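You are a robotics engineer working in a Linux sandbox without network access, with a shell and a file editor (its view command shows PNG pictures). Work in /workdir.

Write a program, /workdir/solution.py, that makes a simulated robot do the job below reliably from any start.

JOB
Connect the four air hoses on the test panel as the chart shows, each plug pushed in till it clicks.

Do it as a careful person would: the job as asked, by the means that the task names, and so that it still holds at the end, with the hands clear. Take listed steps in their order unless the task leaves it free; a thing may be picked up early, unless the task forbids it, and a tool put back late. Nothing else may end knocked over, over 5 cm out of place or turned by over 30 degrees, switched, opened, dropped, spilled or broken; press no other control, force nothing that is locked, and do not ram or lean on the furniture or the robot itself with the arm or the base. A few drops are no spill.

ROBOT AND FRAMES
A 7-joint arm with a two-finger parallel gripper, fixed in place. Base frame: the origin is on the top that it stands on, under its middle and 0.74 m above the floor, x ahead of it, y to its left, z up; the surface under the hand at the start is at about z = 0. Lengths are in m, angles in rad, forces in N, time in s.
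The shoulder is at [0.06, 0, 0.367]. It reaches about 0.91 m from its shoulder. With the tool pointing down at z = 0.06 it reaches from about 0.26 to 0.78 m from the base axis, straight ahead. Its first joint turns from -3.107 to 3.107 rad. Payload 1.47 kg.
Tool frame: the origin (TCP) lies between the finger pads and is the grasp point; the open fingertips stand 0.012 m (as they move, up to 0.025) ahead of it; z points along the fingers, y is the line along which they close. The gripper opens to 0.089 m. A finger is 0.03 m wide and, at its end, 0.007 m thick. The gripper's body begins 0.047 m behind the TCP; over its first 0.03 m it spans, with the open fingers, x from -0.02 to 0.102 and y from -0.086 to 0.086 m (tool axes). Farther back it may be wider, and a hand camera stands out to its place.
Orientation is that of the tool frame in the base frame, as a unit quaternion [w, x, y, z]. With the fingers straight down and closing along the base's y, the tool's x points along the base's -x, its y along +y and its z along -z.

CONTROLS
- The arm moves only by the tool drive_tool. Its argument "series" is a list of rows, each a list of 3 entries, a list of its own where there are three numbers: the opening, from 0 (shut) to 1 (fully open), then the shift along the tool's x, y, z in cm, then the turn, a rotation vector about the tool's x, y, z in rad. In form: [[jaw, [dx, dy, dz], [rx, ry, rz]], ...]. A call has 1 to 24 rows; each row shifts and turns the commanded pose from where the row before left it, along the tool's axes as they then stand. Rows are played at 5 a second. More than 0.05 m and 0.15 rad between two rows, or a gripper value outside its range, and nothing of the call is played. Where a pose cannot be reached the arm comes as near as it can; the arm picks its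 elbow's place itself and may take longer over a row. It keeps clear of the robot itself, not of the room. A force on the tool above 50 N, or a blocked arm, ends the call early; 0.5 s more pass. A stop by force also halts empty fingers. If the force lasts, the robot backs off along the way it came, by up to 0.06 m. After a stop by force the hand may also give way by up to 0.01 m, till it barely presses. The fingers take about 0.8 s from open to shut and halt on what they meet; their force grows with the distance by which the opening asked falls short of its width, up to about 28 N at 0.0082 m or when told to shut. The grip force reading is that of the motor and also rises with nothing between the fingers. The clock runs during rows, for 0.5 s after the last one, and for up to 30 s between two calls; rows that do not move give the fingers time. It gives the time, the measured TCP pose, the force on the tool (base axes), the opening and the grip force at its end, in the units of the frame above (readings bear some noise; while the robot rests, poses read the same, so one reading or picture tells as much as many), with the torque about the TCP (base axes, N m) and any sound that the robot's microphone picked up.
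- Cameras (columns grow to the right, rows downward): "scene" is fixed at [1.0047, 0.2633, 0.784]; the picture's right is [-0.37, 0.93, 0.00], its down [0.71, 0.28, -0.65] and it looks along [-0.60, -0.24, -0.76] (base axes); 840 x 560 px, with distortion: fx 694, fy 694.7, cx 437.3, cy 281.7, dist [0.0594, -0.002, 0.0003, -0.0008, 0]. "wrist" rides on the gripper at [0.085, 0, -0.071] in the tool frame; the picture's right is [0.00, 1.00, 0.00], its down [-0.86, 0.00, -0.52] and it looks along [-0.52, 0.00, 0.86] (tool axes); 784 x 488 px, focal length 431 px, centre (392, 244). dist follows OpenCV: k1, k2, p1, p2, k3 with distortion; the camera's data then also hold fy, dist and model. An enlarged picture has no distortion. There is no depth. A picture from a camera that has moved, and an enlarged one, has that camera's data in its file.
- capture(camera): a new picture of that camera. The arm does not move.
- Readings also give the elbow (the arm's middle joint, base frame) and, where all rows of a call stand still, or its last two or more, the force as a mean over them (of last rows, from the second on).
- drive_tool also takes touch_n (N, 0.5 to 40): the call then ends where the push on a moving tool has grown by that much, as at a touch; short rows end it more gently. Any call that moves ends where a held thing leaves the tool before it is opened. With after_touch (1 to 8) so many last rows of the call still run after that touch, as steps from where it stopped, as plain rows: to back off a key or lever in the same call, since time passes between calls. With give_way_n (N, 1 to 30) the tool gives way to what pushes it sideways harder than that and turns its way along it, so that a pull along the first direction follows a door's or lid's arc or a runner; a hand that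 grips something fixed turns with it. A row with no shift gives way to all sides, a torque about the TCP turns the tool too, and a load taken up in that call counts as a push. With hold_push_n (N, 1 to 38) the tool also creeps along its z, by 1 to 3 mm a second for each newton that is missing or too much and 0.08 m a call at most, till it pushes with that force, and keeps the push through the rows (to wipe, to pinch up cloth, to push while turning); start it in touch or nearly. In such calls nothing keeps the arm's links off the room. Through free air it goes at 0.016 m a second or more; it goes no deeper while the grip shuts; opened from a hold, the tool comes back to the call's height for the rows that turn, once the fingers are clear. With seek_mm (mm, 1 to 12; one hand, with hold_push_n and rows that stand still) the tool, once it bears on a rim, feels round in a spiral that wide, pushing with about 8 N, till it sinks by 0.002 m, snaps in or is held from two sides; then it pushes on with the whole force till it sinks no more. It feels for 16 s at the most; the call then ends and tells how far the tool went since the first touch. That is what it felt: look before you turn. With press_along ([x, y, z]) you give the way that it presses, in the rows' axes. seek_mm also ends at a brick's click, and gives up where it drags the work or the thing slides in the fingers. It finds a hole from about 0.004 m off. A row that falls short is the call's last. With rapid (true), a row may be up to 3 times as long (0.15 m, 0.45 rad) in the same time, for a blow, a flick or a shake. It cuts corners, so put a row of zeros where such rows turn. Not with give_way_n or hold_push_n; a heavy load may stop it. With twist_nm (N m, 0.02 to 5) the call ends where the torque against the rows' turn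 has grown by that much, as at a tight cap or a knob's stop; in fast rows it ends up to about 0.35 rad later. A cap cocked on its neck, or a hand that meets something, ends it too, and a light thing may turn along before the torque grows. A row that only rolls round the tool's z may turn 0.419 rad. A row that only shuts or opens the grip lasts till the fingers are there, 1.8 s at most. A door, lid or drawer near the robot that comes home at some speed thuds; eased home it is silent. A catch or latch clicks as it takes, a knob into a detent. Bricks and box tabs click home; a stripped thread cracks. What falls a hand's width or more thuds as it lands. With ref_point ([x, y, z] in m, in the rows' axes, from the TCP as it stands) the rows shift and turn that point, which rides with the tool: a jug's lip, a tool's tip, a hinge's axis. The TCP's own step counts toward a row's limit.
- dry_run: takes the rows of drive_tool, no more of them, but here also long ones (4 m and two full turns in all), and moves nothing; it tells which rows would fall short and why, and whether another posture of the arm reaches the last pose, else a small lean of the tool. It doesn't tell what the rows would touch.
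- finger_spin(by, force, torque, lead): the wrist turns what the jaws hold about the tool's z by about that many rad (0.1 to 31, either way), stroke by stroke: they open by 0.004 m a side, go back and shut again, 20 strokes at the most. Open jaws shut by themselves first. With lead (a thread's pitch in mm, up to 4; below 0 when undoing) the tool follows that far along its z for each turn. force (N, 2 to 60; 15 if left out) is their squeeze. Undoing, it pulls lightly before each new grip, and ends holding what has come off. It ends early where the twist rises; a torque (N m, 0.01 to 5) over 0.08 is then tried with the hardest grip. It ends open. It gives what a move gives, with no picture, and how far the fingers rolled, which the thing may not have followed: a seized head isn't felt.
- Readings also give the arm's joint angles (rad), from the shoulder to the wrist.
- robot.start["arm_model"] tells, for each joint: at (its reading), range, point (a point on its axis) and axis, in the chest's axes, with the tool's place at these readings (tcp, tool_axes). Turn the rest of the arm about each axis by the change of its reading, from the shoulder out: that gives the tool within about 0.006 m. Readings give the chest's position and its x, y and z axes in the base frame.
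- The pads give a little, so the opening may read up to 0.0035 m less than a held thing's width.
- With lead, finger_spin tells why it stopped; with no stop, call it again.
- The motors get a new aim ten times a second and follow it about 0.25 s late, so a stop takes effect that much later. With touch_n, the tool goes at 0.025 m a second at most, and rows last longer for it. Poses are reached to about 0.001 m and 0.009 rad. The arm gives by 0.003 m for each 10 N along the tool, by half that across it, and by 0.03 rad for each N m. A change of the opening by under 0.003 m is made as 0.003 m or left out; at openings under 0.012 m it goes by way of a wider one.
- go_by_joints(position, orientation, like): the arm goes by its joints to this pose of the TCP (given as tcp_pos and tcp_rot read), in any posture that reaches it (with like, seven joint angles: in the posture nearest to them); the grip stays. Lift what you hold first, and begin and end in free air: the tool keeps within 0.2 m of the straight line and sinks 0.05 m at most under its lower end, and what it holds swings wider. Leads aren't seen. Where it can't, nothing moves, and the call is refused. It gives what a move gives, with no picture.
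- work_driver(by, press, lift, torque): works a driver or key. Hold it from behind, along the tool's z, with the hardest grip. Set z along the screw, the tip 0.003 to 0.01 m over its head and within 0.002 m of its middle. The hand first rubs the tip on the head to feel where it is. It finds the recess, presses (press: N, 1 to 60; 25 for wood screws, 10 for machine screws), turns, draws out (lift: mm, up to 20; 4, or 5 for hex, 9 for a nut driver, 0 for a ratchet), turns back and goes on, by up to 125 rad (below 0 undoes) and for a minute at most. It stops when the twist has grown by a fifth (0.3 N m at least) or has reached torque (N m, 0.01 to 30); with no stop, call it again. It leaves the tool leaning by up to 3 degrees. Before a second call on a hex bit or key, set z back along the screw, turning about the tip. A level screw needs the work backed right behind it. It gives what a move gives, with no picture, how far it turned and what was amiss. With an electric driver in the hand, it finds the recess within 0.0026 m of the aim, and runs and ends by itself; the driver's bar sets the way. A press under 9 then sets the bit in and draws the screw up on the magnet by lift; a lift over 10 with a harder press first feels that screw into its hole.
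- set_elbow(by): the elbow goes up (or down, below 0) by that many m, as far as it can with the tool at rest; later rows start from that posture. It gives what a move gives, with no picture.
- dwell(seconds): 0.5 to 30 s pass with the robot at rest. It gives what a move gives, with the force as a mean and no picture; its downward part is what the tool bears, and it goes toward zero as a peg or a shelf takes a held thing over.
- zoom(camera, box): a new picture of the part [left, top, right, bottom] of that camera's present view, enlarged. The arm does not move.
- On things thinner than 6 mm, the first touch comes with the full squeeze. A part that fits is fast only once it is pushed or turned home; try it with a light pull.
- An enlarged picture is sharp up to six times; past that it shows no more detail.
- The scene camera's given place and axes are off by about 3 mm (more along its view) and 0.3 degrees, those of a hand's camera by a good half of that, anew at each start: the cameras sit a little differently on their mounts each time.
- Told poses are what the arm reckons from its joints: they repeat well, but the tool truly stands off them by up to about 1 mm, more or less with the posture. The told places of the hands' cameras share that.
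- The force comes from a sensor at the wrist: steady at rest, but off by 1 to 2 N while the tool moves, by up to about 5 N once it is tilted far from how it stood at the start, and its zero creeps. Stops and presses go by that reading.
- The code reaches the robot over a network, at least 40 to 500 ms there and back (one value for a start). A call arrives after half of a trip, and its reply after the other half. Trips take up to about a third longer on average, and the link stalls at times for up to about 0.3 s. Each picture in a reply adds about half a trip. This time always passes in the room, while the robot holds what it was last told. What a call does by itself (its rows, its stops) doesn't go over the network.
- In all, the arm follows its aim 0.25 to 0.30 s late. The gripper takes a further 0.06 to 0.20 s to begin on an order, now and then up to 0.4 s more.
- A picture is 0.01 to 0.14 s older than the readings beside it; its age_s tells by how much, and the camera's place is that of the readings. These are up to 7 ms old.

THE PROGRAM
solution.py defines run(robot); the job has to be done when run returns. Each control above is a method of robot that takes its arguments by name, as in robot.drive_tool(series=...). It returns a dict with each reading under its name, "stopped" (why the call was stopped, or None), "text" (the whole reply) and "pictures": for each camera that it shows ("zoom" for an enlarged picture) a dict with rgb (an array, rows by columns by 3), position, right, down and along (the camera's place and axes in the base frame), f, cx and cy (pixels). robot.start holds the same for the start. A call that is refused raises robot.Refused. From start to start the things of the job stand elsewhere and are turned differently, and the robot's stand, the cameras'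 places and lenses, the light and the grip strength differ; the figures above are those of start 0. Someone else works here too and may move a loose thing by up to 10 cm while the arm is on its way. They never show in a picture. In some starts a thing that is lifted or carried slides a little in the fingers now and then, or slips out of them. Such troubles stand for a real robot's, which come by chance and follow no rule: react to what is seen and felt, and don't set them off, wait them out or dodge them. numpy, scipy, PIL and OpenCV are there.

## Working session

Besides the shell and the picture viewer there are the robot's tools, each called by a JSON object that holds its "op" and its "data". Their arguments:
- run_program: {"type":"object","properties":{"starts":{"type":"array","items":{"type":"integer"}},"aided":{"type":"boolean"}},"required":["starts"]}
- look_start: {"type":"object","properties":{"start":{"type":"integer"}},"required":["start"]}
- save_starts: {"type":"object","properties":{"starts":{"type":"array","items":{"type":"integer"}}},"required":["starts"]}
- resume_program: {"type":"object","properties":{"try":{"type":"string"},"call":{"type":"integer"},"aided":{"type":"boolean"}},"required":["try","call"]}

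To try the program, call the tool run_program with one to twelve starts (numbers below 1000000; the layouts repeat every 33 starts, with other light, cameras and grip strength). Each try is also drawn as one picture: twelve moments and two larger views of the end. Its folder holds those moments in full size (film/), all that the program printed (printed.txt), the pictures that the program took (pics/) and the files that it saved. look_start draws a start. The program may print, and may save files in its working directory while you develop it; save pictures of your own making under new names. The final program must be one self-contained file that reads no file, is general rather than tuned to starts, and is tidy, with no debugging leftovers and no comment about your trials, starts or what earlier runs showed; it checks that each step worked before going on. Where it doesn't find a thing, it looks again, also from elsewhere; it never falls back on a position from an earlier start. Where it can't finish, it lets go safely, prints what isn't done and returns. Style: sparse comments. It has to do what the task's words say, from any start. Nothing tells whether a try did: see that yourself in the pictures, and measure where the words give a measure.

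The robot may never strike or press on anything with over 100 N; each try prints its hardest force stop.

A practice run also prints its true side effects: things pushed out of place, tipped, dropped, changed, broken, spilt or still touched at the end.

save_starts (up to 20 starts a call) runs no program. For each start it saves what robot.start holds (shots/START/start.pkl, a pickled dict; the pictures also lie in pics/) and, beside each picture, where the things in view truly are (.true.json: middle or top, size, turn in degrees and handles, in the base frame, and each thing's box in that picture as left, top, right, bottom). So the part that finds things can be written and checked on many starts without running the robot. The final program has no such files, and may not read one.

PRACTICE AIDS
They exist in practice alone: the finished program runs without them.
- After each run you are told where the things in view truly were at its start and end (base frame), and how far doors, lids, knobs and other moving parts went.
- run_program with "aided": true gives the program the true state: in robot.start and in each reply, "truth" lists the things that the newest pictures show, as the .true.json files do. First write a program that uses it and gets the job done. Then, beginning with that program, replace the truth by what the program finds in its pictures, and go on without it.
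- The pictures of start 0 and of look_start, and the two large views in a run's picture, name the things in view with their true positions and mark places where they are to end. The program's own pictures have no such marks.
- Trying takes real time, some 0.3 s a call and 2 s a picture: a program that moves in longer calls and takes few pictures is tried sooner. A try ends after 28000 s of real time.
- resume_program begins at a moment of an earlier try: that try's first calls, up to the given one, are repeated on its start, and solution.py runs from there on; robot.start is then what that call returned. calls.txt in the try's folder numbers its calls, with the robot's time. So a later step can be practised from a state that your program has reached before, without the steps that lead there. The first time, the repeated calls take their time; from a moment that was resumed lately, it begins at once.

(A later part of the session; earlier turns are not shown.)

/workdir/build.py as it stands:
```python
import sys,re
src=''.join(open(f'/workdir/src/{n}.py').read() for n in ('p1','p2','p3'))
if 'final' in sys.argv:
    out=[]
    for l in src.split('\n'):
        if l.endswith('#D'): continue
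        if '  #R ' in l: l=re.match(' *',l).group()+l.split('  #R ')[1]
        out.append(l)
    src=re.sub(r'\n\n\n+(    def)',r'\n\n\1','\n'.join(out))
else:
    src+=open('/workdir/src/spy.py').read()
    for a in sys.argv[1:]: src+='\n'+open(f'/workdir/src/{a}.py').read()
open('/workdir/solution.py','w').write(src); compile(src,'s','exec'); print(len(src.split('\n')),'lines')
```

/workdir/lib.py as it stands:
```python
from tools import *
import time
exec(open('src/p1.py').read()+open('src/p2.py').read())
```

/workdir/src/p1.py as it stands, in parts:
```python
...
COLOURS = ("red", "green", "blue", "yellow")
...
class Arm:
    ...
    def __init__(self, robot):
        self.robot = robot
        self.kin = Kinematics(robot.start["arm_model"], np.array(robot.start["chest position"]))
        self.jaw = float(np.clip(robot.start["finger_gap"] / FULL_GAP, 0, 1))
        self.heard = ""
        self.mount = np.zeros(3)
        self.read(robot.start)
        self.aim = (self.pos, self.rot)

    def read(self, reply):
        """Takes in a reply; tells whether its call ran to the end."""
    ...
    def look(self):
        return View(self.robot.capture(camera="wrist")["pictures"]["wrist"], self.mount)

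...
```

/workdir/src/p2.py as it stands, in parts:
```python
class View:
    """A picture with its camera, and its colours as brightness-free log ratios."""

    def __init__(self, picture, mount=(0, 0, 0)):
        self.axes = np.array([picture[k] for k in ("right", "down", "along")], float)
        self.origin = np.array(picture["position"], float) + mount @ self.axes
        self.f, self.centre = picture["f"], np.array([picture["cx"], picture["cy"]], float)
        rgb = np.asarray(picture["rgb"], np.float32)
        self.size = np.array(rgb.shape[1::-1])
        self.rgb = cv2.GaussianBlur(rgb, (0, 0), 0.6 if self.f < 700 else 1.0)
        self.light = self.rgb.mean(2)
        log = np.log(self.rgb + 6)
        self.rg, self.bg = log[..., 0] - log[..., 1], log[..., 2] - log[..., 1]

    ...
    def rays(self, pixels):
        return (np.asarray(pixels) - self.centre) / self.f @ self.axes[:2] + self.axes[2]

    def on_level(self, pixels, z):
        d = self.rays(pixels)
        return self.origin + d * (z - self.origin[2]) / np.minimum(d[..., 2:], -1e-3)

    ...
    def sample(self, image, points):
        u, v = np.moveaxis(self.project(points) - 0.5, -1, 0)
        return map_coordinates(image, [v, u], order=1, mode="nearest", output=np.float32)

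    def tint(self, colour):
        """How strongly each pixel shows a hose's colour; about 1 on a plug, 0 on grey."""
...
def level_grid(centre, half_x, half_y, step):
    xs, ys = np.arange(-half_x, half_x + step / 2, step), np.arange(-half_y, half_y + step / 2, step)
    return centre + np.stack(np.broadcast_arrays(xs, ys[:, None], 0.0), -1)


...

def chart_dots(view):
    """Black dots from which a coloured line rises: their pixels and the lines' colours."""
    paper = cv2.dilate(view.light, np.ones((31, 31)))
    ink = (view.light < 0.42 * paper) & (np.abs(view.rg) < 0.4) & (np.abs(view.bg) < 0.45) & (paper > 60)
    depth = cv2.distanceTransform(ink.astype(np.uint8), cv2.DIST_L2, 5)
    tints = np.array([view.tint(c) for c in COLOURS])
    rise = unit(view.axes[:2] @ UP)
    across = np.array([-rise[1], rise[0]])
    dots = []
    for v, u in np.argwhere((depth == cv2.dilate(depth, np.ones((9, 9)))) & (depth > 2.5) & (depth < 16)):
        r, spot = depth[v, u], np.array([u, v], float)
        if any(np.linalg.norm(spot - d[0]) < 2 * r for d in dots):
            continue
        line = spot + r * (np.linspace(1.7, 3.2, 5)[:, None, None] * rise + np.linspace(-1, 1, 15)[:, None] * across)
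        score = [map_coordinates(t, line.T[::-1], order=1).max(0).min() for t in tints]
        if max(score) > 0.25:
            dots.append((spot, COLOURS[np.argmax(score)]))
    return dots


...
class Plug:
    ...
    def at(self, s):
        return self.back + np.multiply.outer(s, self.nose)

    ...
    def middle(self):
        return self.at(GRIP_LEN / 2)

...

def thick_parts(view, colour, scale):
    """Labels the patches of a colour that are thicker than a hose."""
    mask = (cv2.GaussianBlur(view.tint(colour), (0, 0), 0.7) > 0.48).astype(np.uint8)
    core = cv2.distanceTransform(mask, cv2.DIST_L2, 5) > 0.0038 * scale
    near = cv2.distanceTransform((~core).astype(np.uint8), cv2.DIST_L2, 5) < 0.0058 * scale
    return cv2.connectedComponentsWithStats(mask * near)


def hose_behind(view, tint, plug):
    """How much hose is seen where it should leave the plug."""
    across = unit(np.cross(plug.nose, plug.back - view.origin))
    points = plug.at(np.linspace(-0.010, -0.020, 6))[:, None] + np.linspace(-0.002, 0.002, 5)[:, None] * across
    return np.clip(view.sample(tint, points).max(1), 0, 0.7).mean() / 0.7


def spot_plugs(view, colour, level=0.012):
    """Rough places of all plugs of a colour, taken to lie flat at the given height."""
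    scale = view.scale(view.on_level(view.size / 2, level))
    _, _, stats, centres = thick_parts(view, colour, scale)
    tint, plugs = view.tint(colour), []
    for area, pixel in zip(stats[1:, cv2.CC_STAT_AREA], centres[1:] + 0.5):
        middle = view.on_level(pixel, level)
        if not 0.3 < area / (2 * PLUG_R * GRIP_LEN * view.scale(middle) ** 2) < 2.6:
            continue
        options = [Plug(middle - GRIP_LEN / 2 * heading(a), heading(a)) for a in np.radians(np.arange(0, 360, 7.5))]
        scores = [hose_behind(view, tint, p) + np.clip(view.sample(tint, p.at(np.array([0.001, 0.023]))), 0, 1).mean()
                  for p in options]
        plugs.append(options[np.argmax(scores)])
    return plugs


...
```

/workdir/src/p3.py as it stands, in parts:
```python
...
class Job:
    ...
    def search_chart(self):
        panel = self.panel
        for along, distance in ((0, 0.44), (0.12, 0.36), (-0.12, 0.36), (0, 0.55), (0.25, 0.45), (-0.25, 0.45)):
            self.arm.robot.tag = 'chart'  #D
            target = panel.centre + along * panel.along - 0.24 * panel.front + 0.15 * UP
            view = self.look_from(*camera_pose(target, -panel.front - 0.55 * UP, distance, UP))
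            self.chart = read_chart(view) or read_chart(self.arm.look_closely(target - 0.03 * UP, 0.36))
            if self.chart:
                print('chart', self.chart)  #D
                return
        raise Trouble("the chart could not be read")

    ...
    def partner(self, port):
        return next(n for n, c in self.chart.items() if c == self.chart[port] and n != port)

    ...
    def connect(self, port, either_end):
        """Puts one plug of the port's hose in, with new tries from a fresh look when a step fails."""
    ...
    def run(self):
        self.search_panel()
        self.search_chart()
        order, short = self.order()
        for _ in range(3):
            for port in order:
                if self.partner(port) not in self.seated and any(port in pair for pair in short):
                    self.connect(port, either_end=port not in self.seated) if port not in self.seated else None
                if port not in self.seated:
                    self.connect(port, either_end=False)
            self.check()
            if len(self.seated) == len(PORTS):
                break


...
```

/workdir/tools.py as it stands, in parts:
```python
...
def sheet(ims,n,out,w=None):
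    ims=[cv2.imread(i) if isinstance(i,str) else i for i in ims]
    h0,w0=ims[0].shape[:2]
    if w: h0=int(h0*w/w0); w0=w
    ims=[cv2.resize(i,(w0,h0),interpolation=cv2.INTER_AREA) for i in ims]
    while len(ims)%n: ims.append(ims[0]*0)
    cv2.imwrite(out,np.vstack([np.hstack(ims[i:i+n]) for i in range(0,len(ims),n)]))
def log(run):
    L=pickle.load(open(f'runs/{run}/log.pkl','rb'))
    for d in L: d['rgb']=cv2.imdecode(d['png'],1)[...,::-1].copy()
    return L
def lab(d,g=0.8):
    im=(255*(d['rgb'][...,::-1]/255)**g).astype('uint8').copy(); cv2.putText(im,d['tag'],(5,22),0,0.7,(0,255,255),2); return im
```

```bash
cd /workdir && python - <<'EOF'
from lib import *
ims=[]
for s in (0,2,3,5):
    L=log(f'010_start{s}'); print([d['tag'] for d in L])
    ims+= [lab(L[i],1) for i in (1,3,-1)]
    v=View(L[-1]); T={t['name']:t for t in L[-1]['truth']}
    b=np.array(T['hose board']['centre'])+[0,-.008,.004]; G=level_grid(b,.1,.004,.002)
    pl=np.array(T['blue hose plug']['centre']); 
    print('board',np.median(v.sample(v.rg,G)),np.median(v.sample(v.bg,G)),np.median(v.sample(v.light,G)))
    for c in COLOURS:
        p=[p for p in spot_plugs(v,c) if np.linalg.norm(p.at(.02)-T[c+' hose plug']['centre'])<.012][0]; G=level_grid(p.middle,.007,.003,.001)
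        print('   ',c,np.round([np.median(v.sample(i,G)) for i in (v.rg,v.bg,v.tint(c))],2),end='')
    w=View(L[3]); m=(w.light>np.percentile(w.light,85)); print('\n paper',np.median(w.rg[m]),np.median(w.bg[m]),np.median(w.light[m]))
sheet(ims,3,'tmp/a.png',620)
EOF
```

```text
['panel', 'panel', 'panel', 'chart', 'over']
board -0.05481184 0.0012939078 93.0404
    red [ 1.13 -0.15  0.93]    green [-0.79 -0.6   0.99]    blue [-0.52  0.57  0.94]    yellow [ 0.25 -1.61  1.22]
 paper 0.036625862 -0.1099906 161.1272
['panel', 'panel', 'panel', 'chart', 'over']
board -0.07396755 0.054939434 91.87789
    red [ 1.11 -0.09  0.98]    green [-0.84 -0.55  1.05]    blue [-0.52  0.61  1.01]    yellow [ 0.22 -1.44  1.09]
 paper 0.018434525 -0.057516575 161.35034
['panel', 'panel', 'panel', 'chart', 'over']
board -0.08416926 0.12530403 87.17157
    red [ 1.1  -0.01  1.04]    green [-0.87 -0.47  0.95]    blue [-0.53  0.69  1.11]    yellow [ 0.2  -1.39  1.04]
 paper 0.015091896 0.0029082298 137.70683
['panel', 'panel', 'panel', 'chart', 'over']
board -0.066276446 0.029102184 92.09393
    red [ 1.11 -0.12  0.95]    green [-0.79 -0.55  0.98]    blue [-0.49  0.58  0.96]    yellow [ 0.23 -1.48  1.12]
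 paper 0.026683807 -0.08503151 150.4287
```

View /workdir/tmp/a.png

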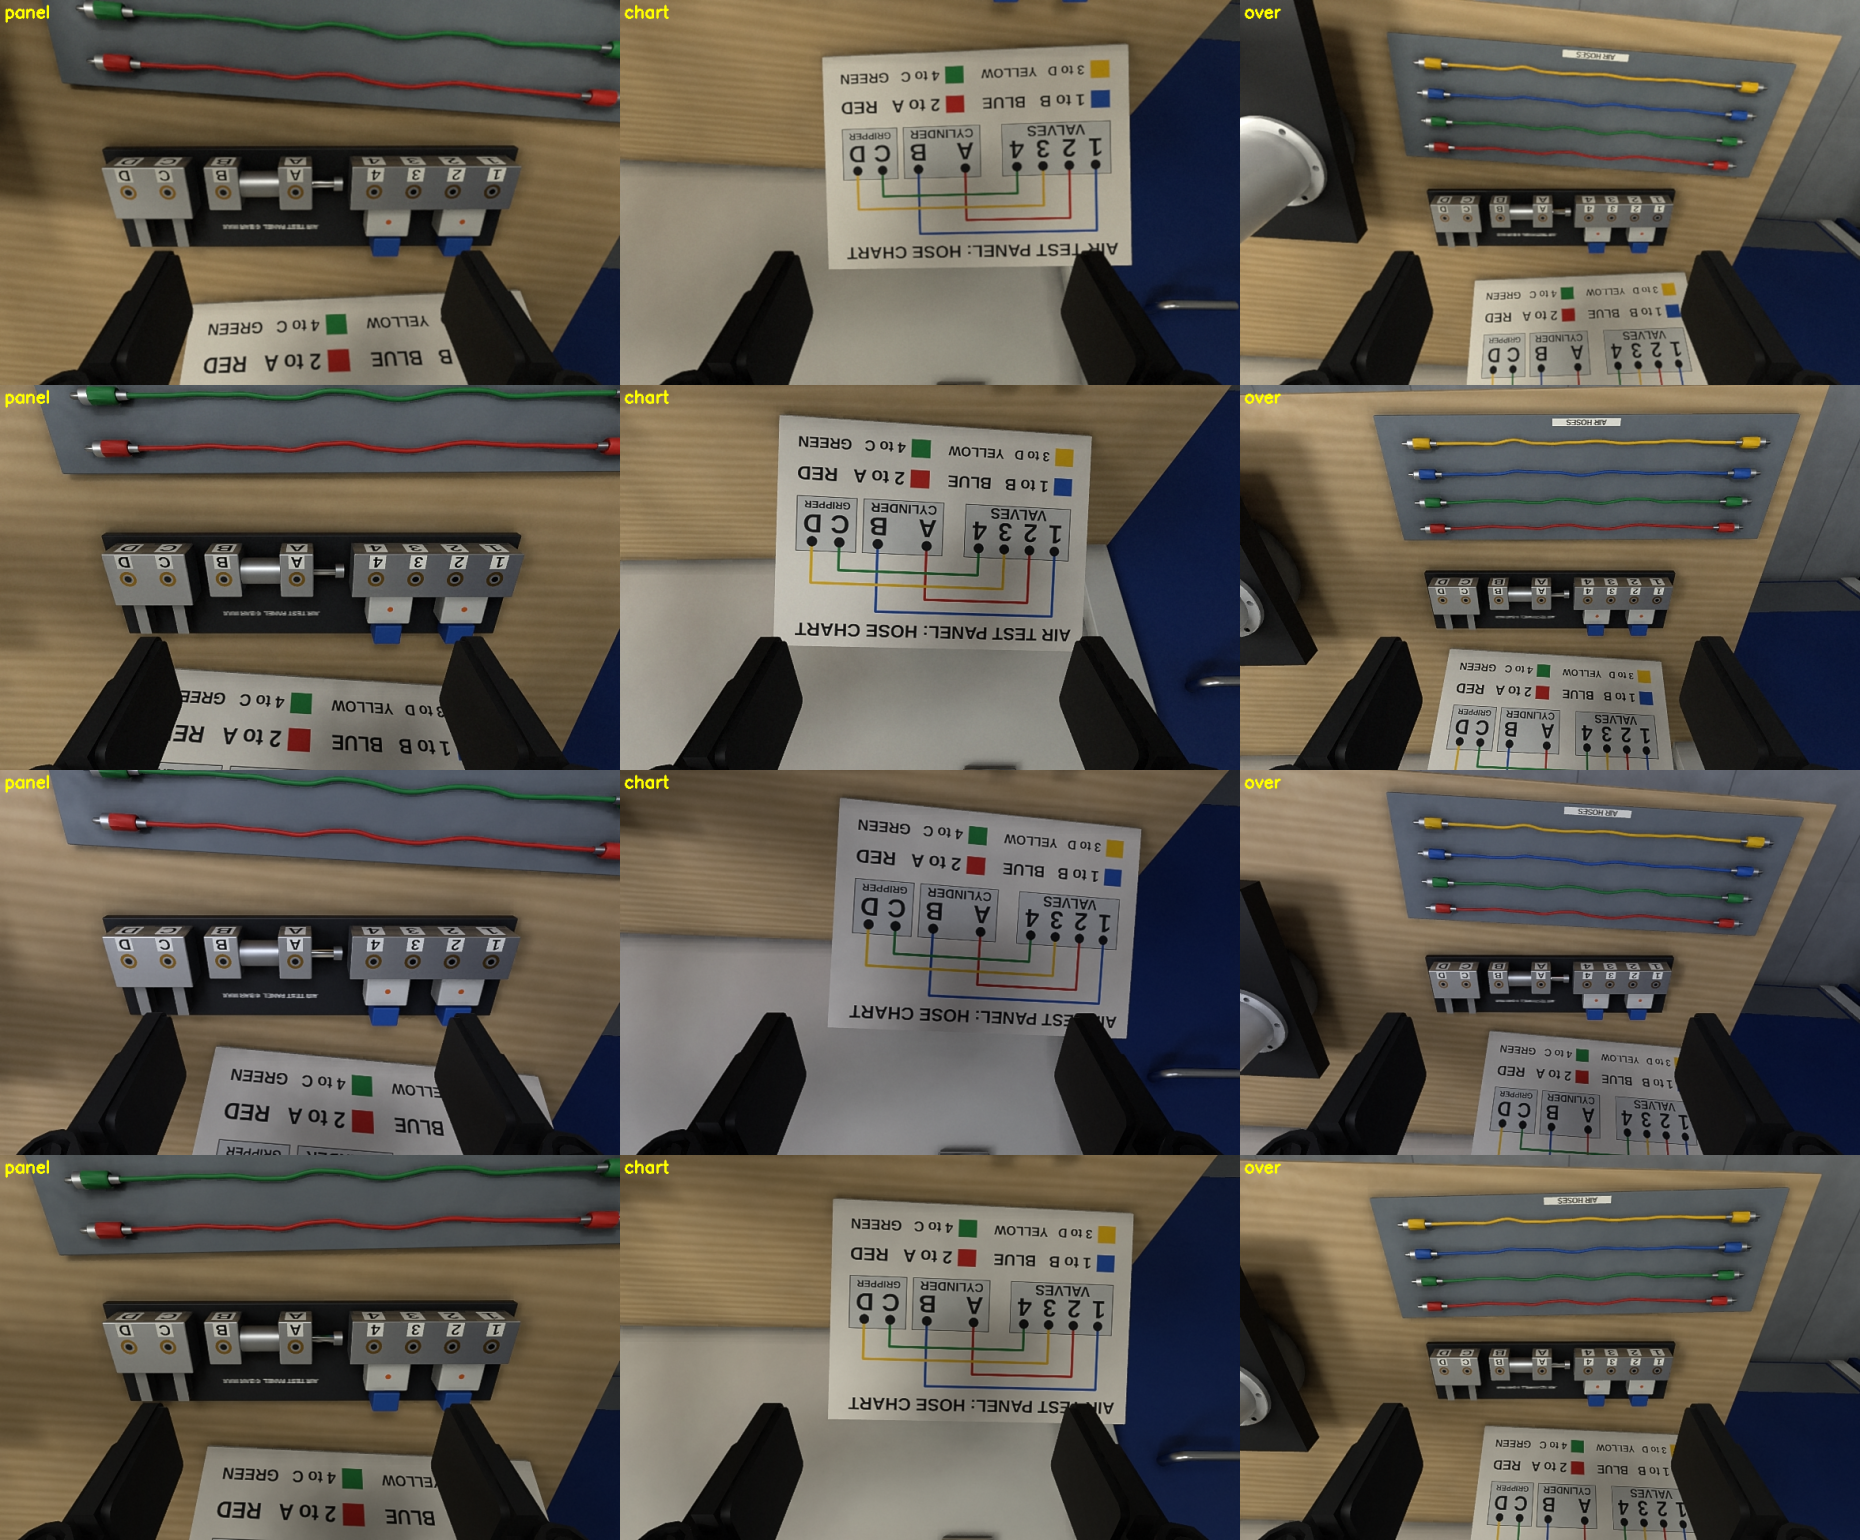

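```bash
cd /workdir && python - <<'EOF'
s=open('/workdir/src/p2.py').read()
old=s[s.index('def thick_parts'):s.index('def hose_behind')]
new='''def thick_parts(view, colour, level):
    """Labels the patches of a colour that are thicker than a hose at the given height."""
    pixels = np.indices(view.size).T
    scale = view.f * np.clip(-view.rays(pixels)[..., 2], 0.3, None) / (view.origin[2] - level)
    mask = (cv2.GaussianBlur(view.tint(colour), (0, 0), 0.7) > 0.52).astype(np.uint8)
    core = cv2.distanceTransform(mask, cv2.DIST_L2, 5) > 0.0034 * scale + 1.3
    near = cv2.distanceTransform((~core).astype(np.uint8), cv2.DIST_L2, 5) < 0.0054 * scale + 1.3
    return cv2.connectedComponentsWithStats(mask * near)


'''
s=s.replace(old,new)
s=s.replace('''    scale = view.scale(view.on_level(view.size / 2, level))
    _, _, stats, centres = thick_parts(view, colour, scale)''','''    _, _, stats, centres = thick_parts(view, colour, level)''')
s=s.replace("thick_parts(view, colour, scale)\n        away","thick_parts(view, colour, guess.middle[2])\n        away")
s=s.replace("mount=(0, 0, 0)):","mount=(0, 0, 0), cast=(0, 0)):")
s=s.replace("self.rg, self.bg = log[..., 0] - log[..., 1], log[..., 2] - log[..., 1]","self.rg = log[..., 0] - log[..., 1] - float(cast[0])\n        self.bg = log[..., 2] - log[..., 1] - float(cast[1])")
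s=s.replace('''def chart_dots(view):''','''def colour_cast(view):
    """The camera's cast, from the chart's paper: the brightest large thing in view."""
    paper = view.light > np.percentile(view.light, 88)
    return np.clip([np.median(view.rg[paper]) - 0.025, np.median(view.bg[paper]) + 0.07], -0.2, 0.2)


def chart_dots(view):''')
open('/workdir/src/p2.py','w').write(s)
s=open('/workdir/src/p1.py').read()
s=s.replace("self.mount = np.zeros(3)","self.mount, self.cast = np.zeros(3), np.zeros(2)").replace('], self.mount)','], self.mount, self.cast)')
open('/workdir/src/p1.py','w').write(s)
s=open('/workdir/src/p3.py').read()
s=s.replace('''            if self.chart:
''','''            if self.chart:
                self.arm.cast = colour_cast(view)
''')
s=s.replace('''                if self.partner(port) not in self.seated and any(port in pair for pair in short):
                    self.connect(port, either_end=port not in self.seated) if port not in self.seated else None
                if port not in self.seated:
                    self.connect(port, either_end=False)
''','''                if any(port in pair and not self.seated & set(pair) for pair in short):
                    self.connect(port, either_end=True)
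                if port not in self.seated:
                    self.connect(port, either_end=False)
''')
open('/workdir/src/p3.py','w').write(s)
EOF
python - <<'EOF'
from lib import *
for s in (0,2,3,5):
    L=log(f'010_start{s}'); c=colour_cast(View(L[3])); v=View(L[-1],cast=c); t=time.time()
    print(c,[[np.round(p.middle[:2],2).tolist() for p in spot_plugs(v,k)] for k in COLOURS],time.time()-t)
EOF
python t1.py | grep -c "miss 0.[012]"; python build.py
```

```text
[ 0.0108 -0.0395] [[[0.25, -0.0], [0.7, 0.0], [0.49, -0.38]], [[0.25, 0.04], [0.7, 0.04], [0.48, -0.31]], [[0.25, 0.08], [0.7, 0.08], [0.97, -0.11], [0.52, -0.18], [0.6, -0.18], [0.71, -0.35]], [[0.25, 0.12], [0.7, 0.12], [0.69, -0.28]]] 0.36753106117248535
[-0.007   0.0129] [[[0.81, 0.06], [0.36, 0.07], [0.51, -0.31]], [[0.81, 0.1], [0.36, 0.11], [0.52, -0.24]], [[0.81, 0.14], [0.36, 0.15], [0.62, -0.14], [0.7, -0.14], [0.74, -0.33]], [[0.36, 0.19], [0.81, 0.19], [0.72, -0.27]]] 0.23638081550598145
[-0.0098  0.0726] [[[0.36, 0.17], [0.8, 0.18], [0.62, -0.19]], [[0.36, 0.21], [0.8, 0.22], [0.61, -0.13]], [[0.36, 0.25], [0.8, 0.26], [1.07, 0.06], [0.62, -0.02], [0.7, -0.02]], [[0.36, 0.29], [0.8, 0.3]]] 0.21291327476501465
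[ 0.0015 -0.0148] [[[0.81, 0.12], [0.36, 0.11], [0.61, -0.27]], [[0.8, 0.17], [0.36, 0.15], [0.61, -0.2]], [[0.8, 0.21], [0.36, 0.19], [1.07, 0.01], [0.63, -0.08], [0.71, -0.08]], [[0.8, 0.25], [0.36, 0.23]]] 0.2400050163269043
27
1179 lines
```

{"op": "run_program", "data": {"starts": [0,4], "aided": true}}

```text
start 0: the program ran to its end; ended at 393 s after 323 calls; force stops 0; side effects: none; picture: runs/011_start0/film.png
truly, at the start (base frame, m): blue air hose middle [0.469, 0.085, 0.012]; blue hose plug middle [0.697, 0.087, 0.016], turned -89.0 degrees; blue hose plug middle [0.242, 0.082, 0.016], turned -89.0 degrees; red air hose middle [0.47, 0.003, 0.012]; red hose plug middle [0.698, 0.005, 0.016], turned -89.0 degrees; red hose plug middle [0.242, 0.0, 0.016], turned -89.0 degrees; yellow air hose middle [0.469, 0.126, 0.012]; yellow hose plug middle [0.697, 0.128, 0.016], turned -89.0 degrees; yellow hose plug middle [0.241, 0.123, 0.016], turned -89.0 degrees; green air hose middle [0.47, 0.044, 0.012]; green hose plug middle [0.698, 0.046, 0.016], turned -89.0 degrees; green hose plug middle [0.242, 0.041, 0.016], turned -89.0 degrees; hose board middle [0.469, 0.07, 0.005], turned -179.0 degrees; air test panel middle [0.431, -0.127, 0.021], turned -175.0 degrees
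truly, at the end (base frame, m): blue air hose middle [0.493, -0.094, 0.103]; blue hose plug middle [0.604, -0.086, 0.052], turned -18.0 degrees; blue hose plug middle [0.345, -0.108, 0.053], turned 119.0 degrees; red air hose middle [0.48, -0.15, 0.147]; red hose plug middle [0.567, -0.09, 0.053], turned -62.0 degrees; red hose plug middle [0.415, -0.102, 0.053], turned 73.0 degrees; yellow air hose middle [0.382, -0.131, 0.143]; yellow hose plug middle [0.529, -0.092, 0.052], turned -64.0 degrees; yellow hose plug middle [0.254, -0.115, 0.053], turned 62.0 degrees; green air hose middle [0.423, -0.157, 0.087]; green hose plug middle [0.491, -0.096, 0.052], turned -18.0 degrees; green hose plug middle [0.292, -0.112, 0.053], turned 106.0 degrees; hose board middle [0.469, 0.07, 0.005], turned -179.0 degrees; air test panel middle [0.431, -0.127, 0.021], turned -175.0 degrees; hose chart middle [0.512, -0.361, 0.133], turned -172.0 degrees
'err', array([-0.3,  0.3,  0.7]), 90)
      options [(np.float64(0.0), True, 42, 0.006, 0.027), (np.float64(0.3), True, 42, 0.006, 0.02), (np.float64(0.3), True, 42, 0.003, 0.027)] 14
      touch True -0.1 0.4 gap 0.0136
      call 228 held moved [-1.2  1.   0.1] 14.7 ('err', array([-0.5,  1.8,  0.8]), 90)
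        ring 61 1.02 [0.5 2.6 2.2]
        ring 61 0.7 [0.7 3.2 1.4]
      call 235 held moved [-0.7 -1.6 -0.2] 14.1 ('err', array([-2.2,  0.2, -0. ]), 2)
      try 0 0 touch 2.4 depth 6.3 [-1.4 -0.5 11.3] [-0.3  0.4 -0.4]
      pressed [-2.8 -0.1 18. ] 'snap'
   SEATED yellow 3 offset [ -3.   -0.7 -11.2] az 0 t 293.9
== blue 1 [ 0.971 -0.104  0.012] [-0.54  -0.046 -0.03 ] [ 0.866 -0.5    0.   ] 1
   TROUBLE not at its place
== blue 1 [0.654 0.066 0.012] [-0.238  0.149 -0.03 ] [0.866 0.5   0.   ] 1
      call 259 plug [0.651 0.068 0.017] [ 0.826  0.564 -0.   ] ('err', array([0.7, 1. , 0.9]), 90)
      options [(np.float64(0.0), True, 42, 0.006, 0.027), (np.float64(0.3), True, 42, 0.006, 0.02), (np.float64(0.3), True, 42, 0.003, 0.027)] 0
      touch True -1.1 -0.3 gap 0.0136
      call 264 held moved [-1.  -0.2  1.4] 13.4 ('err', array([-0.7,  1. ,  0.5]), 90)
        ring 61 1.02 [0.3 2.9 2.1]
        ring 61 0.72 [0.3 2.8 1.5]
      call 270 held moved [-0.9  0.2 -0.9] 14.0 ('err', array([-2.4,  0.3, -0.4]), 1)
      try 0 0 touch 1.9 depth 4.6 [-2.7  0.9 10.5] [-0.3  0.1 -0.6]
      pressed [-5.7  1.  20.2] 'snap'
   SEATED blue 1 offset [ -2.9  -0.4 -11.4] az 0 t 334.0
== yellow D [ 0.491 -0.175  0.012] [-0.056 -0.077 -0.03 ] [ 0.991 -0.131  0.   ] 1
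   TROUBLE not at its place
      swing not clear
== yellow D [0.251 0.112 0.012] [ 0.16   0.228 -0.03 ] [-0.707  0.707  0.   ] 1
      call 299 plug [0.252 0.115 0.015] [-0.651  0.759 -0.   ] ('err', array([-1.2,  0.5, -0. ]), 90)
      options [(np.float64(0.0), True, 42, 0.006, 0.027), (np.float64(0.3), True, 42, 0.006, 0.02), (np.float64(0.3), True, 42, 0.003, 0.027)] 0
      touch True 0.5 0.6 gap 0.0136
      call 304 held moved [-0.8 -0.2  0.5] 14.1 ('err', array([-0.8,  0.2, -0.1]), 90)
        ring 61 0.99 [-0.1  2.6  2. ]
        ring 61 0.67 [0.1 2.7 1.3]
      call 310 held moved [-1.5 -0.1 -0.7] 13.9 ('err', array([-2.1,  0. , -0.1]), 0)
      try 0 0 touch 2.7 depth 6.6 [-0.8  0.4 12.6] [-0.3 -0.1  0. ]
      pressed [ 0.5 -1.5  9.3] 'snap'
   SEATED yellow D offset [ -3.1  -0.2 -10.7] az 12 t 383.9
1 1.0; 2 0.91; 3 0.96; 4 0.58; A 0.98; B 0.98; C 0.8; D 0.78; All four hoses are connected.

start 4: the program ran to its end; ended at 768 s after 603 calls; force stops 0; side effects: none; picture: runs/011_start4/film.png
truly, at the start (base frame, m): blue air hose middle [0.542, 0.083, 0.012]; blue hose plug middle [0.769, 0.078, 0.016], turned -91.0 degrees; blue hose plug middle [0.314, 0.088, 0.016], turned -91.0 degrees; red air hose middle [0.54, 0.002, 0.012]; red hose plug middle [0.767, -0.004, 0.016], turned -91.0 degrees; red hose plug middle [0.312, 0.006, 0.016], turned -91.0 degrees; yellow air hose middle [0.542, 0.124, 0.012]; yellow hose plug middle [0.77, 0.119, 0.016], turned -91.0 degrees; yellow hose plug middle [0.315, 0.129, 0.016], turned -91.0 degrees; green air hose middle [0.541, 0.042, 0.012]; green hose plug middle [0.768, 0.037, 0.016], turned -91.0 degrees; green hose plug middle [0.313, 0.047, 0.016], turned -91.0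 degrees; air test panel middle [0.641, -0.114, 0.021], turned 177.0 degrees; hose board middle [0.541, 0.068, 0.005], turned 179.0 degrees; hose chart middle [0.621, -0.359, 0.133], turned 167.0 degrees
truly, at the end (base frame, m): blue air hose middle [0.69, -0.095, 0.084]; blue hose plug middle [0.818, -0.098, 0.052], turned -47.0 degrees; blue hose plug middle [0.558, -0.084, 0.052], turned 110.0 degrees; red air hose middle [0.886, -0.106, -0.038]; red hose plug middle [0.922, -0.104, -0.249], turned -124.0 degrees; red hose plug middle [0.78, -0.096, 0.052], turned 124.0 degrees; yellow air hose middle [0.591, -0.119, 0.137]; yellow hose plug middle [0.742, -0.094, 0.052], turned -71.0 degrees; yellow hose plug middle [0.467, -0.079, 0.052], turned 64.0 degrees; green air hose middle [0.586, -0.136, 0.143]; green hose plug middle [0.705, -0.092, 0.052], turned -71.0 degrees; green hose plug middle [0.505, -0.081, 0.052], turned 65.0 degrees; hose board middle [0.541, 0.068, 0.005], turned 179.0 degrees; air test panel middle [0.641, -0.114, 0.021], turned 177.0 degrees; hose chart middle [0.621, -0.359, 0.133], turned 167.0 degrees
3 -0.3 10.2] [ 0.6 -0.7 -1.1]
      pressed [-2.1 -0.9 17.1] 'snap'
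   SEATED yellow 3 offset [ -3.3  -0.1 -11.6] az 0 t 517.2
== blue 1 [0.8   0.094 0.012] [-0.147  0.191 -0.03 ] [0.609 0.793 0.   ] 1
      call 406 plug [0.8   0.097 0.016] [ 0.539  0.842 -0.   ] ('err', array([0.2, 0.5, 0.7]), 90)
      options [(np.float64(0.0), True, 42, 0.006, 0.027), (np.float64(0.3), True, 42, 0.006, 0.02), (np.float64(0.3), True, 42, 0.003, 0.027)] 0
      touch True -0.4 0.3 gap 0.0136
      call 411 held moved [-0.7 -0.   1.2] 13.5 ('err', array([0. , 0.4, 1.4]), 90)
        ring 61 0.83 [1.  2.1 2.2]
        ring 61 0.38 [0.9 2.3 1.9]
      call 417 held moved [-1.2 -0.  -1.4] 13.7 ('err', array([-1.5, -0.2, -0.1]), 4)
      try 0 0 touch 1.6 depth 5.9 [-2.  -0.4 10.2] [ 0.7 -0.4 -0.9]
      pressed [-0.8 -1.4 15.8] 'snap'
   SEATED blue 1 offset [ -3.5   0.1 -11.2] az 24 t 564.6
== yellow D [0.434 0.081 0.012] [ 0.218  0.158 -0.03 ] [-0.793  0.609  0.   ] 1
      call 444 plug [0.436 0.082 0.016] [-0.786  0.618  0.   ] ('err', array([-0.5,  0.6,  0.5]), 90)
      options [(np.float64(0.0), True, 42, 0.006, 0.027), (np.float64(0.3), True, 42, 0.006, 0.02), (np.float64(0.3), True, 42, 0.003, 0.027)] 0
      touch True -0.1 -0.3 gap 0.0136
      call 449 held moved [-0.9  0.4  0.1] 13.7 ('err', array([-0.2,  0.6,  0.1]), 90)
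        ring 61 0.96 [0.  2.3 2.3]
        ring 61 0.69 [-0.1  2.5  1.7]
      call 455 held moved [-0.9 -1.  -0.1] 13.9 ('err', array([-0.9,  0.4, -0.4]), 1)
      try 0 0 touch 3.5 depth 7.2 [-2.5 -1.1 11.6] [ 0.5 -0.7 -1.2]
      pressed [-3.3 -0.9 18.2] 'snap'
   SEATED yellow D offset [ -3.4   0.5 -12.2] az 0 t 607.1
1 0.89; 2 0.96; 3 0.71; 4 0.98; B 0.96; C 0.96; D 0.8; == red A [ 0.835 -0.154  0.012] [-0.196 -0.056 -0.03 ] [-0.866 -0.5    0.   ] 1
   TROUBLE not at its place
== red A [ 0.836 -0.154  0.012] [-0.196 -0.055 -0.03 ] [-0.866 -0.5    0.   ] 1
   TROUBLE not at its place
1 0.89; 2 0.91; 3 0.62; 4 0.98; B 0.96; C 0.96; D 0.82; == red A [ 0.839 -0.152  0.012] [-0.199 -0.053 -0.03 ] [-0.793 -0.609  0.   ] 1
   TROUBLE not at its place
== red A [ 0.836 -0.154  0.012] [-0.197 -0.055 -0.03 ] [-0.866 -0.5    0.   ] 1
   TROUBLE not at its place
== red A [ 0.837 -0.152  0.012] [-0.197 -0.053 -0.03 ] [-0.866 -0.5    0.   ] 1
   TROUBLE not at its place
== red A [ 0.836 -0.154  0.012] [-0.196 -0.055 -0.03 ] [-0.866 -0.5    0.   ] 1
   TROUBLE not at its place
1 0.8; 2 0.89; 3 0.56; 4 0.96; B 0.96; C 0.96; D 0.82; Not connected: port A.
```

```bash
cd /workdir; cat runs/011_start4/printed.txt | head -300
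```

```text
mount [-1.8 -0.3 -1.1] panel [ 0.643 -0.088  0.042] [-0.999  0.054  0.   ]
chart {'1': 'blue', '2': 'red', '3': 'yellow', '4': 'green', 'A': 'red', 'B': 'blue', 'C': 'green', 'D': 'yellow'}
== red 2 [ 0.76  -0.007  0.012] [-0.113  0.088 -0.03 ] [ 0.991 -0.131  0.   ] 2
      call 20 plug [ 0.759 -0.003  0.017] [ 1.    -0.031 -0.   ] ('err', array([ 1.2, -0.7,  1.4]), 90)
      options [(np.float64(0.0), True, 42, 0.006, 0.027), (np.float64(0.3), True, 42, 0.006, 0.02), (np.float64(0.3), True, 42, 0.003, 0.027)] 456
      touch True -1.2 0.0 gap 0.0136
      call 25 held moved [-0.9 -0.   0.9] 14.5 ('err', array([-0. ,  0.3,  2. ]), 90)
        ring 61 1.0 [0.7 2.4 2.4]
        ring 61 0.7 [0.8 2.6 1.9]
      call 32 held moved [-0.5  0.1 -0.7] 14.8 ('err', array([-0.7,  0.2, -0.7]), 0)
      try 0 0 touch 2.0 depth 2.3 [-4.6  0.9 11.6] [ 0.2 -0.3 -0.7]
      pressed [-1.7 -0.2 34. ] ''
      regrip
Trying again: the red plug did not click into port 2.
== red 2 [ 0.676 -0.12   0.012] [-0.035 -0.03  -0.03 ] [-0.966  0.259  0.   ] 2
   TROUBLE not at its place
== red 2 [ 0.578 -0.073  0.012] [ 0.066  0.012 -0.03 ] [ 0.924 -0.383  0.   ] 2
   TROUBLE not at its place
== red A [ 0.656 -0.113  0.012] [-0.014 -0.024 -0.03 ] [ 0.866 -0.5    0.   ] 2
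   TROUBLE not at its place
== red 2 [ 0.839 -0.155  0.012] [-0.199 -0.055 -0.03 ] [-0.383 -0.924  0.   ] 2
   TROUBLE not at its place
== red 2 [ 0.761 -0.147  0.012] [-0.121 -0.052 -0.03 ] [ 0.866 -0.5    0.   ] 2
   TROUBLE not at its place
== red 2 [ 0.421 -0.009  0.012] [ 0.225  0.067 -0.03 ] [-0.991  0.131  0.   ] 1
      call 111 plug [ 0.425 -0.009  0.016] [-0.971  0.239 -0.   ] ('err', array([ 0.1, -0.6,  0.6]), 90)
      options [(np.float64(0.3), True, 48, 0.006, 0.027), (np.float64(0.6), True, 48, 0.006, 0.02), (np.float64(0.7), True, 48, 0.003, 0.027)] 47
      touch True -0.6 0.2 gap 0.0136
      call 116 held moved [-0.7  0.4  0.6] 13.5 ('err', array([-0.2,  0.1,  1. ]), 90)
        ring 61 0.87 [0.5 2.3 2.4]
        ring 61 0.44 [0.5 2.6 1.7]
      call 122 held moved [-1.2  0.6 -0.8] 14.4 ('err', array([-1.1,  0.1, -0.2]), 1)
      try 0 0 touch 1.4 depth 1.6 [-1.5  0.2 11.1] [ 0.2 -0.5 -1.2]
      try 1 0 touch 1.2 depth 1.6 [-3.3  0.6 10.6] [ 0.1 -0.6 -1.2]
      try -1 0 touch 1.6 depth 5.7 [-2.4 -0.1 10.3] [ 0.3 -0.6 -1.2]
      pressed [ 1.3 -0.4 15.7] 'snap'
   SEATED red 2 offset [ -3.8  -0.9 -11.2] az 12 t 210.6
== red A [ 0.833 -0.176  0.012] [-0.195 -0.077 -0.03 ] [-0.966 -0.259  0.   ] 1
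   TROUBLE not at its place
== red A [ 0.842 -0.136  0.012] [-0.202 -0.037 -0.03 ] [-0.991 -0.131  0.   ] 1
   TROUBLE not at its place
== red A [ 0.836 -0.162  0.012] [-0.197 -0.063 -0.03 ] [-0.966 -0.259  0.   ] 1
   TROUBLE not at its place
== red A [ 0.834 -0.175  0.012] [-0.196 -0.076 -0.03 ] [-0.966 -0.259  0.   ] 1
   TROUBLE not at its place
== red A [ 0.836 -0.137  0.012] [-0.195 -0.038 -0.03 ] [ 0.966 -0.259  0.   ] 1
   TROUBLE not at its place
== red A [ 0.838 -0.175  0.012] [-0.199 -0.076 -0.03 ] [-0.924 -0.383  0.   ] 1
   TROUBLE not at its place
== red A [ 0.834 -0.137  0.012] [-0.194 -0.038 -0.03 ] [ 0.966 -0.259  0.   ] 1
   TROUBLE not at its place
== green 4 [0.761 0.035 0.012] [-0.111  0.129 -0.03 ] [ 0.991 -0.131  0.   ] 2
      call 260 plug [0.76  0.038 0.016] [ 0.999 -0.038 -0.   ] ('err', array([-0.2, -0.3,  1.3]), 90)
      options [(np.float64(0.0), True, 42, 0.006, 0.027), (np.float64(0.3), True, 42, 0.006, 0.02), (np.float64(0.3), True, 42, 0.003, 0.027)] 463
      touch True 0.0 -0.2 gap 0.0136
      call 265 held moved [-1.1  0.3  0.9] 14.5 ('err', array([-0.1,  0.4,  1.7]), 90)
        ring 61 1.0 [0.1 2.7 2.5]
        ring 61 0.71 [0.1 2.6 1.9]
      call 272 held moved [-0.4 -0.2 -0.8] 14.0 ('err', array([-0.7,  0.6, -0.4]), 0)
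      try 0 0 touch 2.6 depth 4.7 [-4.9 -0.1 10.8] [ 0.5 -0.8 -0.8]
      pressed [-1.3 -0.8 15.3] 'snap'
   SEATED green 4 offset [ -3.   -0.1 -11.3] az 0 t 369.1
== green C [ 0.525 -0.092  0.012] [ 0.117 -0.01  -0.03 ] [-0.383  0.924  0.   ] 1
   TROUBLE not at its place
== green C [0.371 0.031 0.012] [ 0.278  0.104 -0.03 ] [-0.924  0.383  0.   ] 1
      call 302 plug [0.375 0.032 0.016] [-0.9    0.435 -0.   ] ('err', array([ 0.1, -0.2,  0.4]), 90)
      options [(np.float64(0.0), True, 42, 0.006, 0.027), (np.float64(0.3), True, 42, 0.006, 0.02), (np.float64(0.3), True, 42, 0.003, 0.027)] 0
      touch True -0.7 0.6 gap 0.0136
      call 307 held moved [-0.6  0.5 -0.4] 13.7 ('err', array([-0.1,  0.2,  0.4]), 90)
        ring 61 0.99 [0.1 2.2 2.1]
        ring 61 0.69 [-0.1  2.5  1.7]
      call 313 held moved [-0.6 -0.7 -0.4] 13.7 ('err', array([-1. ,  0.7, -0. ]), 0)
      try 0 0 touch 2.2 depth 6.8 [-2.8  0.1 12.1] [ 0.7 -0.8 -0.6]
      pressed [-3.5 -0.1 18.9] 'snap'
   SEATED green C offset [ -3.2   0.2 -11.6] az 0 t 423.6
== blue B [0.317 0.087 0.012] [ 0.335  0.158 -0.03 ] [-0.991 -0.131  0.   ] 2
      call 336 plug [0.323 0.088 0.017] [-1.     0.021 -0.   ] ('err', array([0.6, 0.4, 0.5]), 90)
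      options [(np.float64(0.0), True, 42, 0.006, 0.027), (np.float64(0.3), True, 42, 0.006, 0.02), (np.float64(0.3), True, 42, 0.003, 0.027)] 395
      touch True -1.2 0.1 gap 0.0136
      call 341 held moved [-0.8  0.1  1.1] 13.8 ('err', array([-0.4, -0.1,  0.8]), 90)
        ring 61 1.01 [0.1 2.1 2.2]
        ring 61 0.7 [0.  2.4 1.5]
      call 348 held moved [-0.5 -0.2 -0.6] 14.0 ('err', array([-1.3,  0.7, -0.1]), 4)
      try 0 0 touch 2.2 depth 2.5 [-2.  -0.8 10.5] [ 0.6 -1.  -0.8]
      pressed [-2.3 -0.2 16.5] 'snap'
   SEATED blue B offset [ -3.8   0.1 -11.1] az 0 t 467.9
== yellow 3 [0.763 0.118 0.012] [-0.109  0.213 -0.03 ] [1. 0. 0.] 2
      call 369 plug [0.762 0.12  0.016] [ 0.999 -0.032  0.   ] ('err', array([-0.2, -0.6,  1.3]), 90)
      options [(np.float64(0.0), True, 42, 0.006, 0.027), (np.float64(0.3), True, 42, 0.006, 0.02), (np.float64(0.3), True, 42, 0.003, 0.027)] 402
      touch True 0.3 0.2 gap 0.0136
      call 374 held moved [-1.  -0.1  0.2] 14.6 ('err', array([ 0. , -0.4,  1.5]), 90)
        ring 61 1.0 [0.1 2.5 2.2]
        ring 61 0.68 [0.1 2.6 1.8]
      call 381 held moved [-0.7  0.1 -0.4] 14.0 ('err', array([-1.3,  0.5, -0.4]), 0)
      try 0 0 touch 2.2 depth 6.1 [-2.3 -0.3 10.2] [ 0.6 -0.7 -1.1]
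      pressed [-2.1 -0.9 17.1] 'snap'
   SEATED yellow 3 offset [ -3.3  -0.1 -11.6] az 0 t 517.2
== blue 1 [0.8   0.094 0.012] [-0.147  0.191 -0.03 ] [0.609 0.793 0.   ] 1
      call 406 plug [0.8   0.097 0.016] [ 0.539  0.842 -0.   ] ('err', array([0.2, 0.5, 0.7]), 90)
      options [(np.float64(0.0), True, 42, 0.006, 0.027), (np.float64(0.3), True, 42, 0.006, 0.02), (np.float64(0.3), True, 42, 0.003, 0.027)] 0
      touch True -0.4 0.3 gap 0.0136
      call 411 held moved [-0.7 -0.   1.2] 13.5 ('err', array([0. , 0.4, 1.4]), 90)
        ring 61 0.83 [1.  2.1 2.2]
        ring 61 0.38 [0.9 2.3 1.9]
      call 417 held moved [-1.2 -0.  -1.4] 13.7 ('err', array([-1.5, -0.2, -0.1]), 4)
      try 0 0 touch 1.6 depth 5.9 [-2.  -0.4 10.2] [ 0.7 -0.4 -0.9]
      pressed [-0.8 -1.4 15.8] 'snap'
   SEATED blue 1 offset [ -3.5   0.1 -11.2] az 24 t 564.6
== yellow D [0.434 0.081 0.012] [ 0.218  0.158 -0.03 ] [-0.793  0.609  0.   ] 1
      call 444 plug [0.436 0.082 0.016] [-0.786  0.618  0.   ] ('err', array([-0.5,  0.6,  0.5]), 90)
      options [(np.float64(0.0), True, 42, 0.006, 0.027), (np.float64(0.3), True, 42, 0.006, 0.02), (np.float64(0.3), True, 42, 0.003, 0.027)] 0
      touch True -0.1 -0.3 gap 0.0136
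      call 449 held moved [-0.9  0.4  0.1] 13.7 ('err', array([-0.2,  0.6,  0.1]), 90)
        ring 61 0.96 [0.  2.3 2.3]
        ring 61 0.69 [-0.1  2.5  1.7]
      call 455 held moved [-0.9 -1.  -0.1] 13.9 ('err', array([-0.9,  0.4, -0.4]), 1)
      try 0 0 touch 3.5 depth 7.2 [-2.5 -1.1 11.6] [ 0.5 -0.7 -1.2]
      pressed [-3.3 -0.9 18.2] 'snap'
   SEATED yellow D offset [ -3.4   0.5 -12.2] az 0 t 607.1
1 0.89; 2 0.96; 3 0.71; 4 0.98; B 0.96; C 0.96; D 0.8; == red A [ 0.835 -0.154  0.012] [-0.196 -0.056 -0.03 ] [-0.866 -0.5    0.   ] 1
   TROUBLE not at its place
== red A [ 0.836 -0.154  0.012] [-0.196 -0.055 -0.03 ] [-0.866 -0.5    0.   ] 1
   TROUBLE not at its place
1 0.89; 2 0.91; 3 0.62; 4 0.98; B 0.96; C 0.96; D 0.82; == red A [ 0.839 -0.152  0.012] [-0.199 -0.053 -0.03 ] [-0.793 -0.609  0.   ] 1
   TROUBLE not at its place
== red A [ 0.836 -0.154  0.012] [-0.197 -0.055 -0.03 ] [-0.866 -0.5    0.   ] 1
   TROUBLE not at its place
== red A [ 0.837 -0.152  0.012] [-0.197 -0.053 -0.03 ] [-0.866 -0.5    0.   ] 1
   TROUBLE not at its place
== red A [ 0.836 -0.154  0.012] [-0.196 -0.055 -0.03 ] [-0.866 -0.5    0.   ] 1
   TROUBLE not at its place
1 0.8; 2 0.89; 3 0.56; 4 0.96; B 0.96; C 0.96; D 0.82; Not connected: port A.
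```

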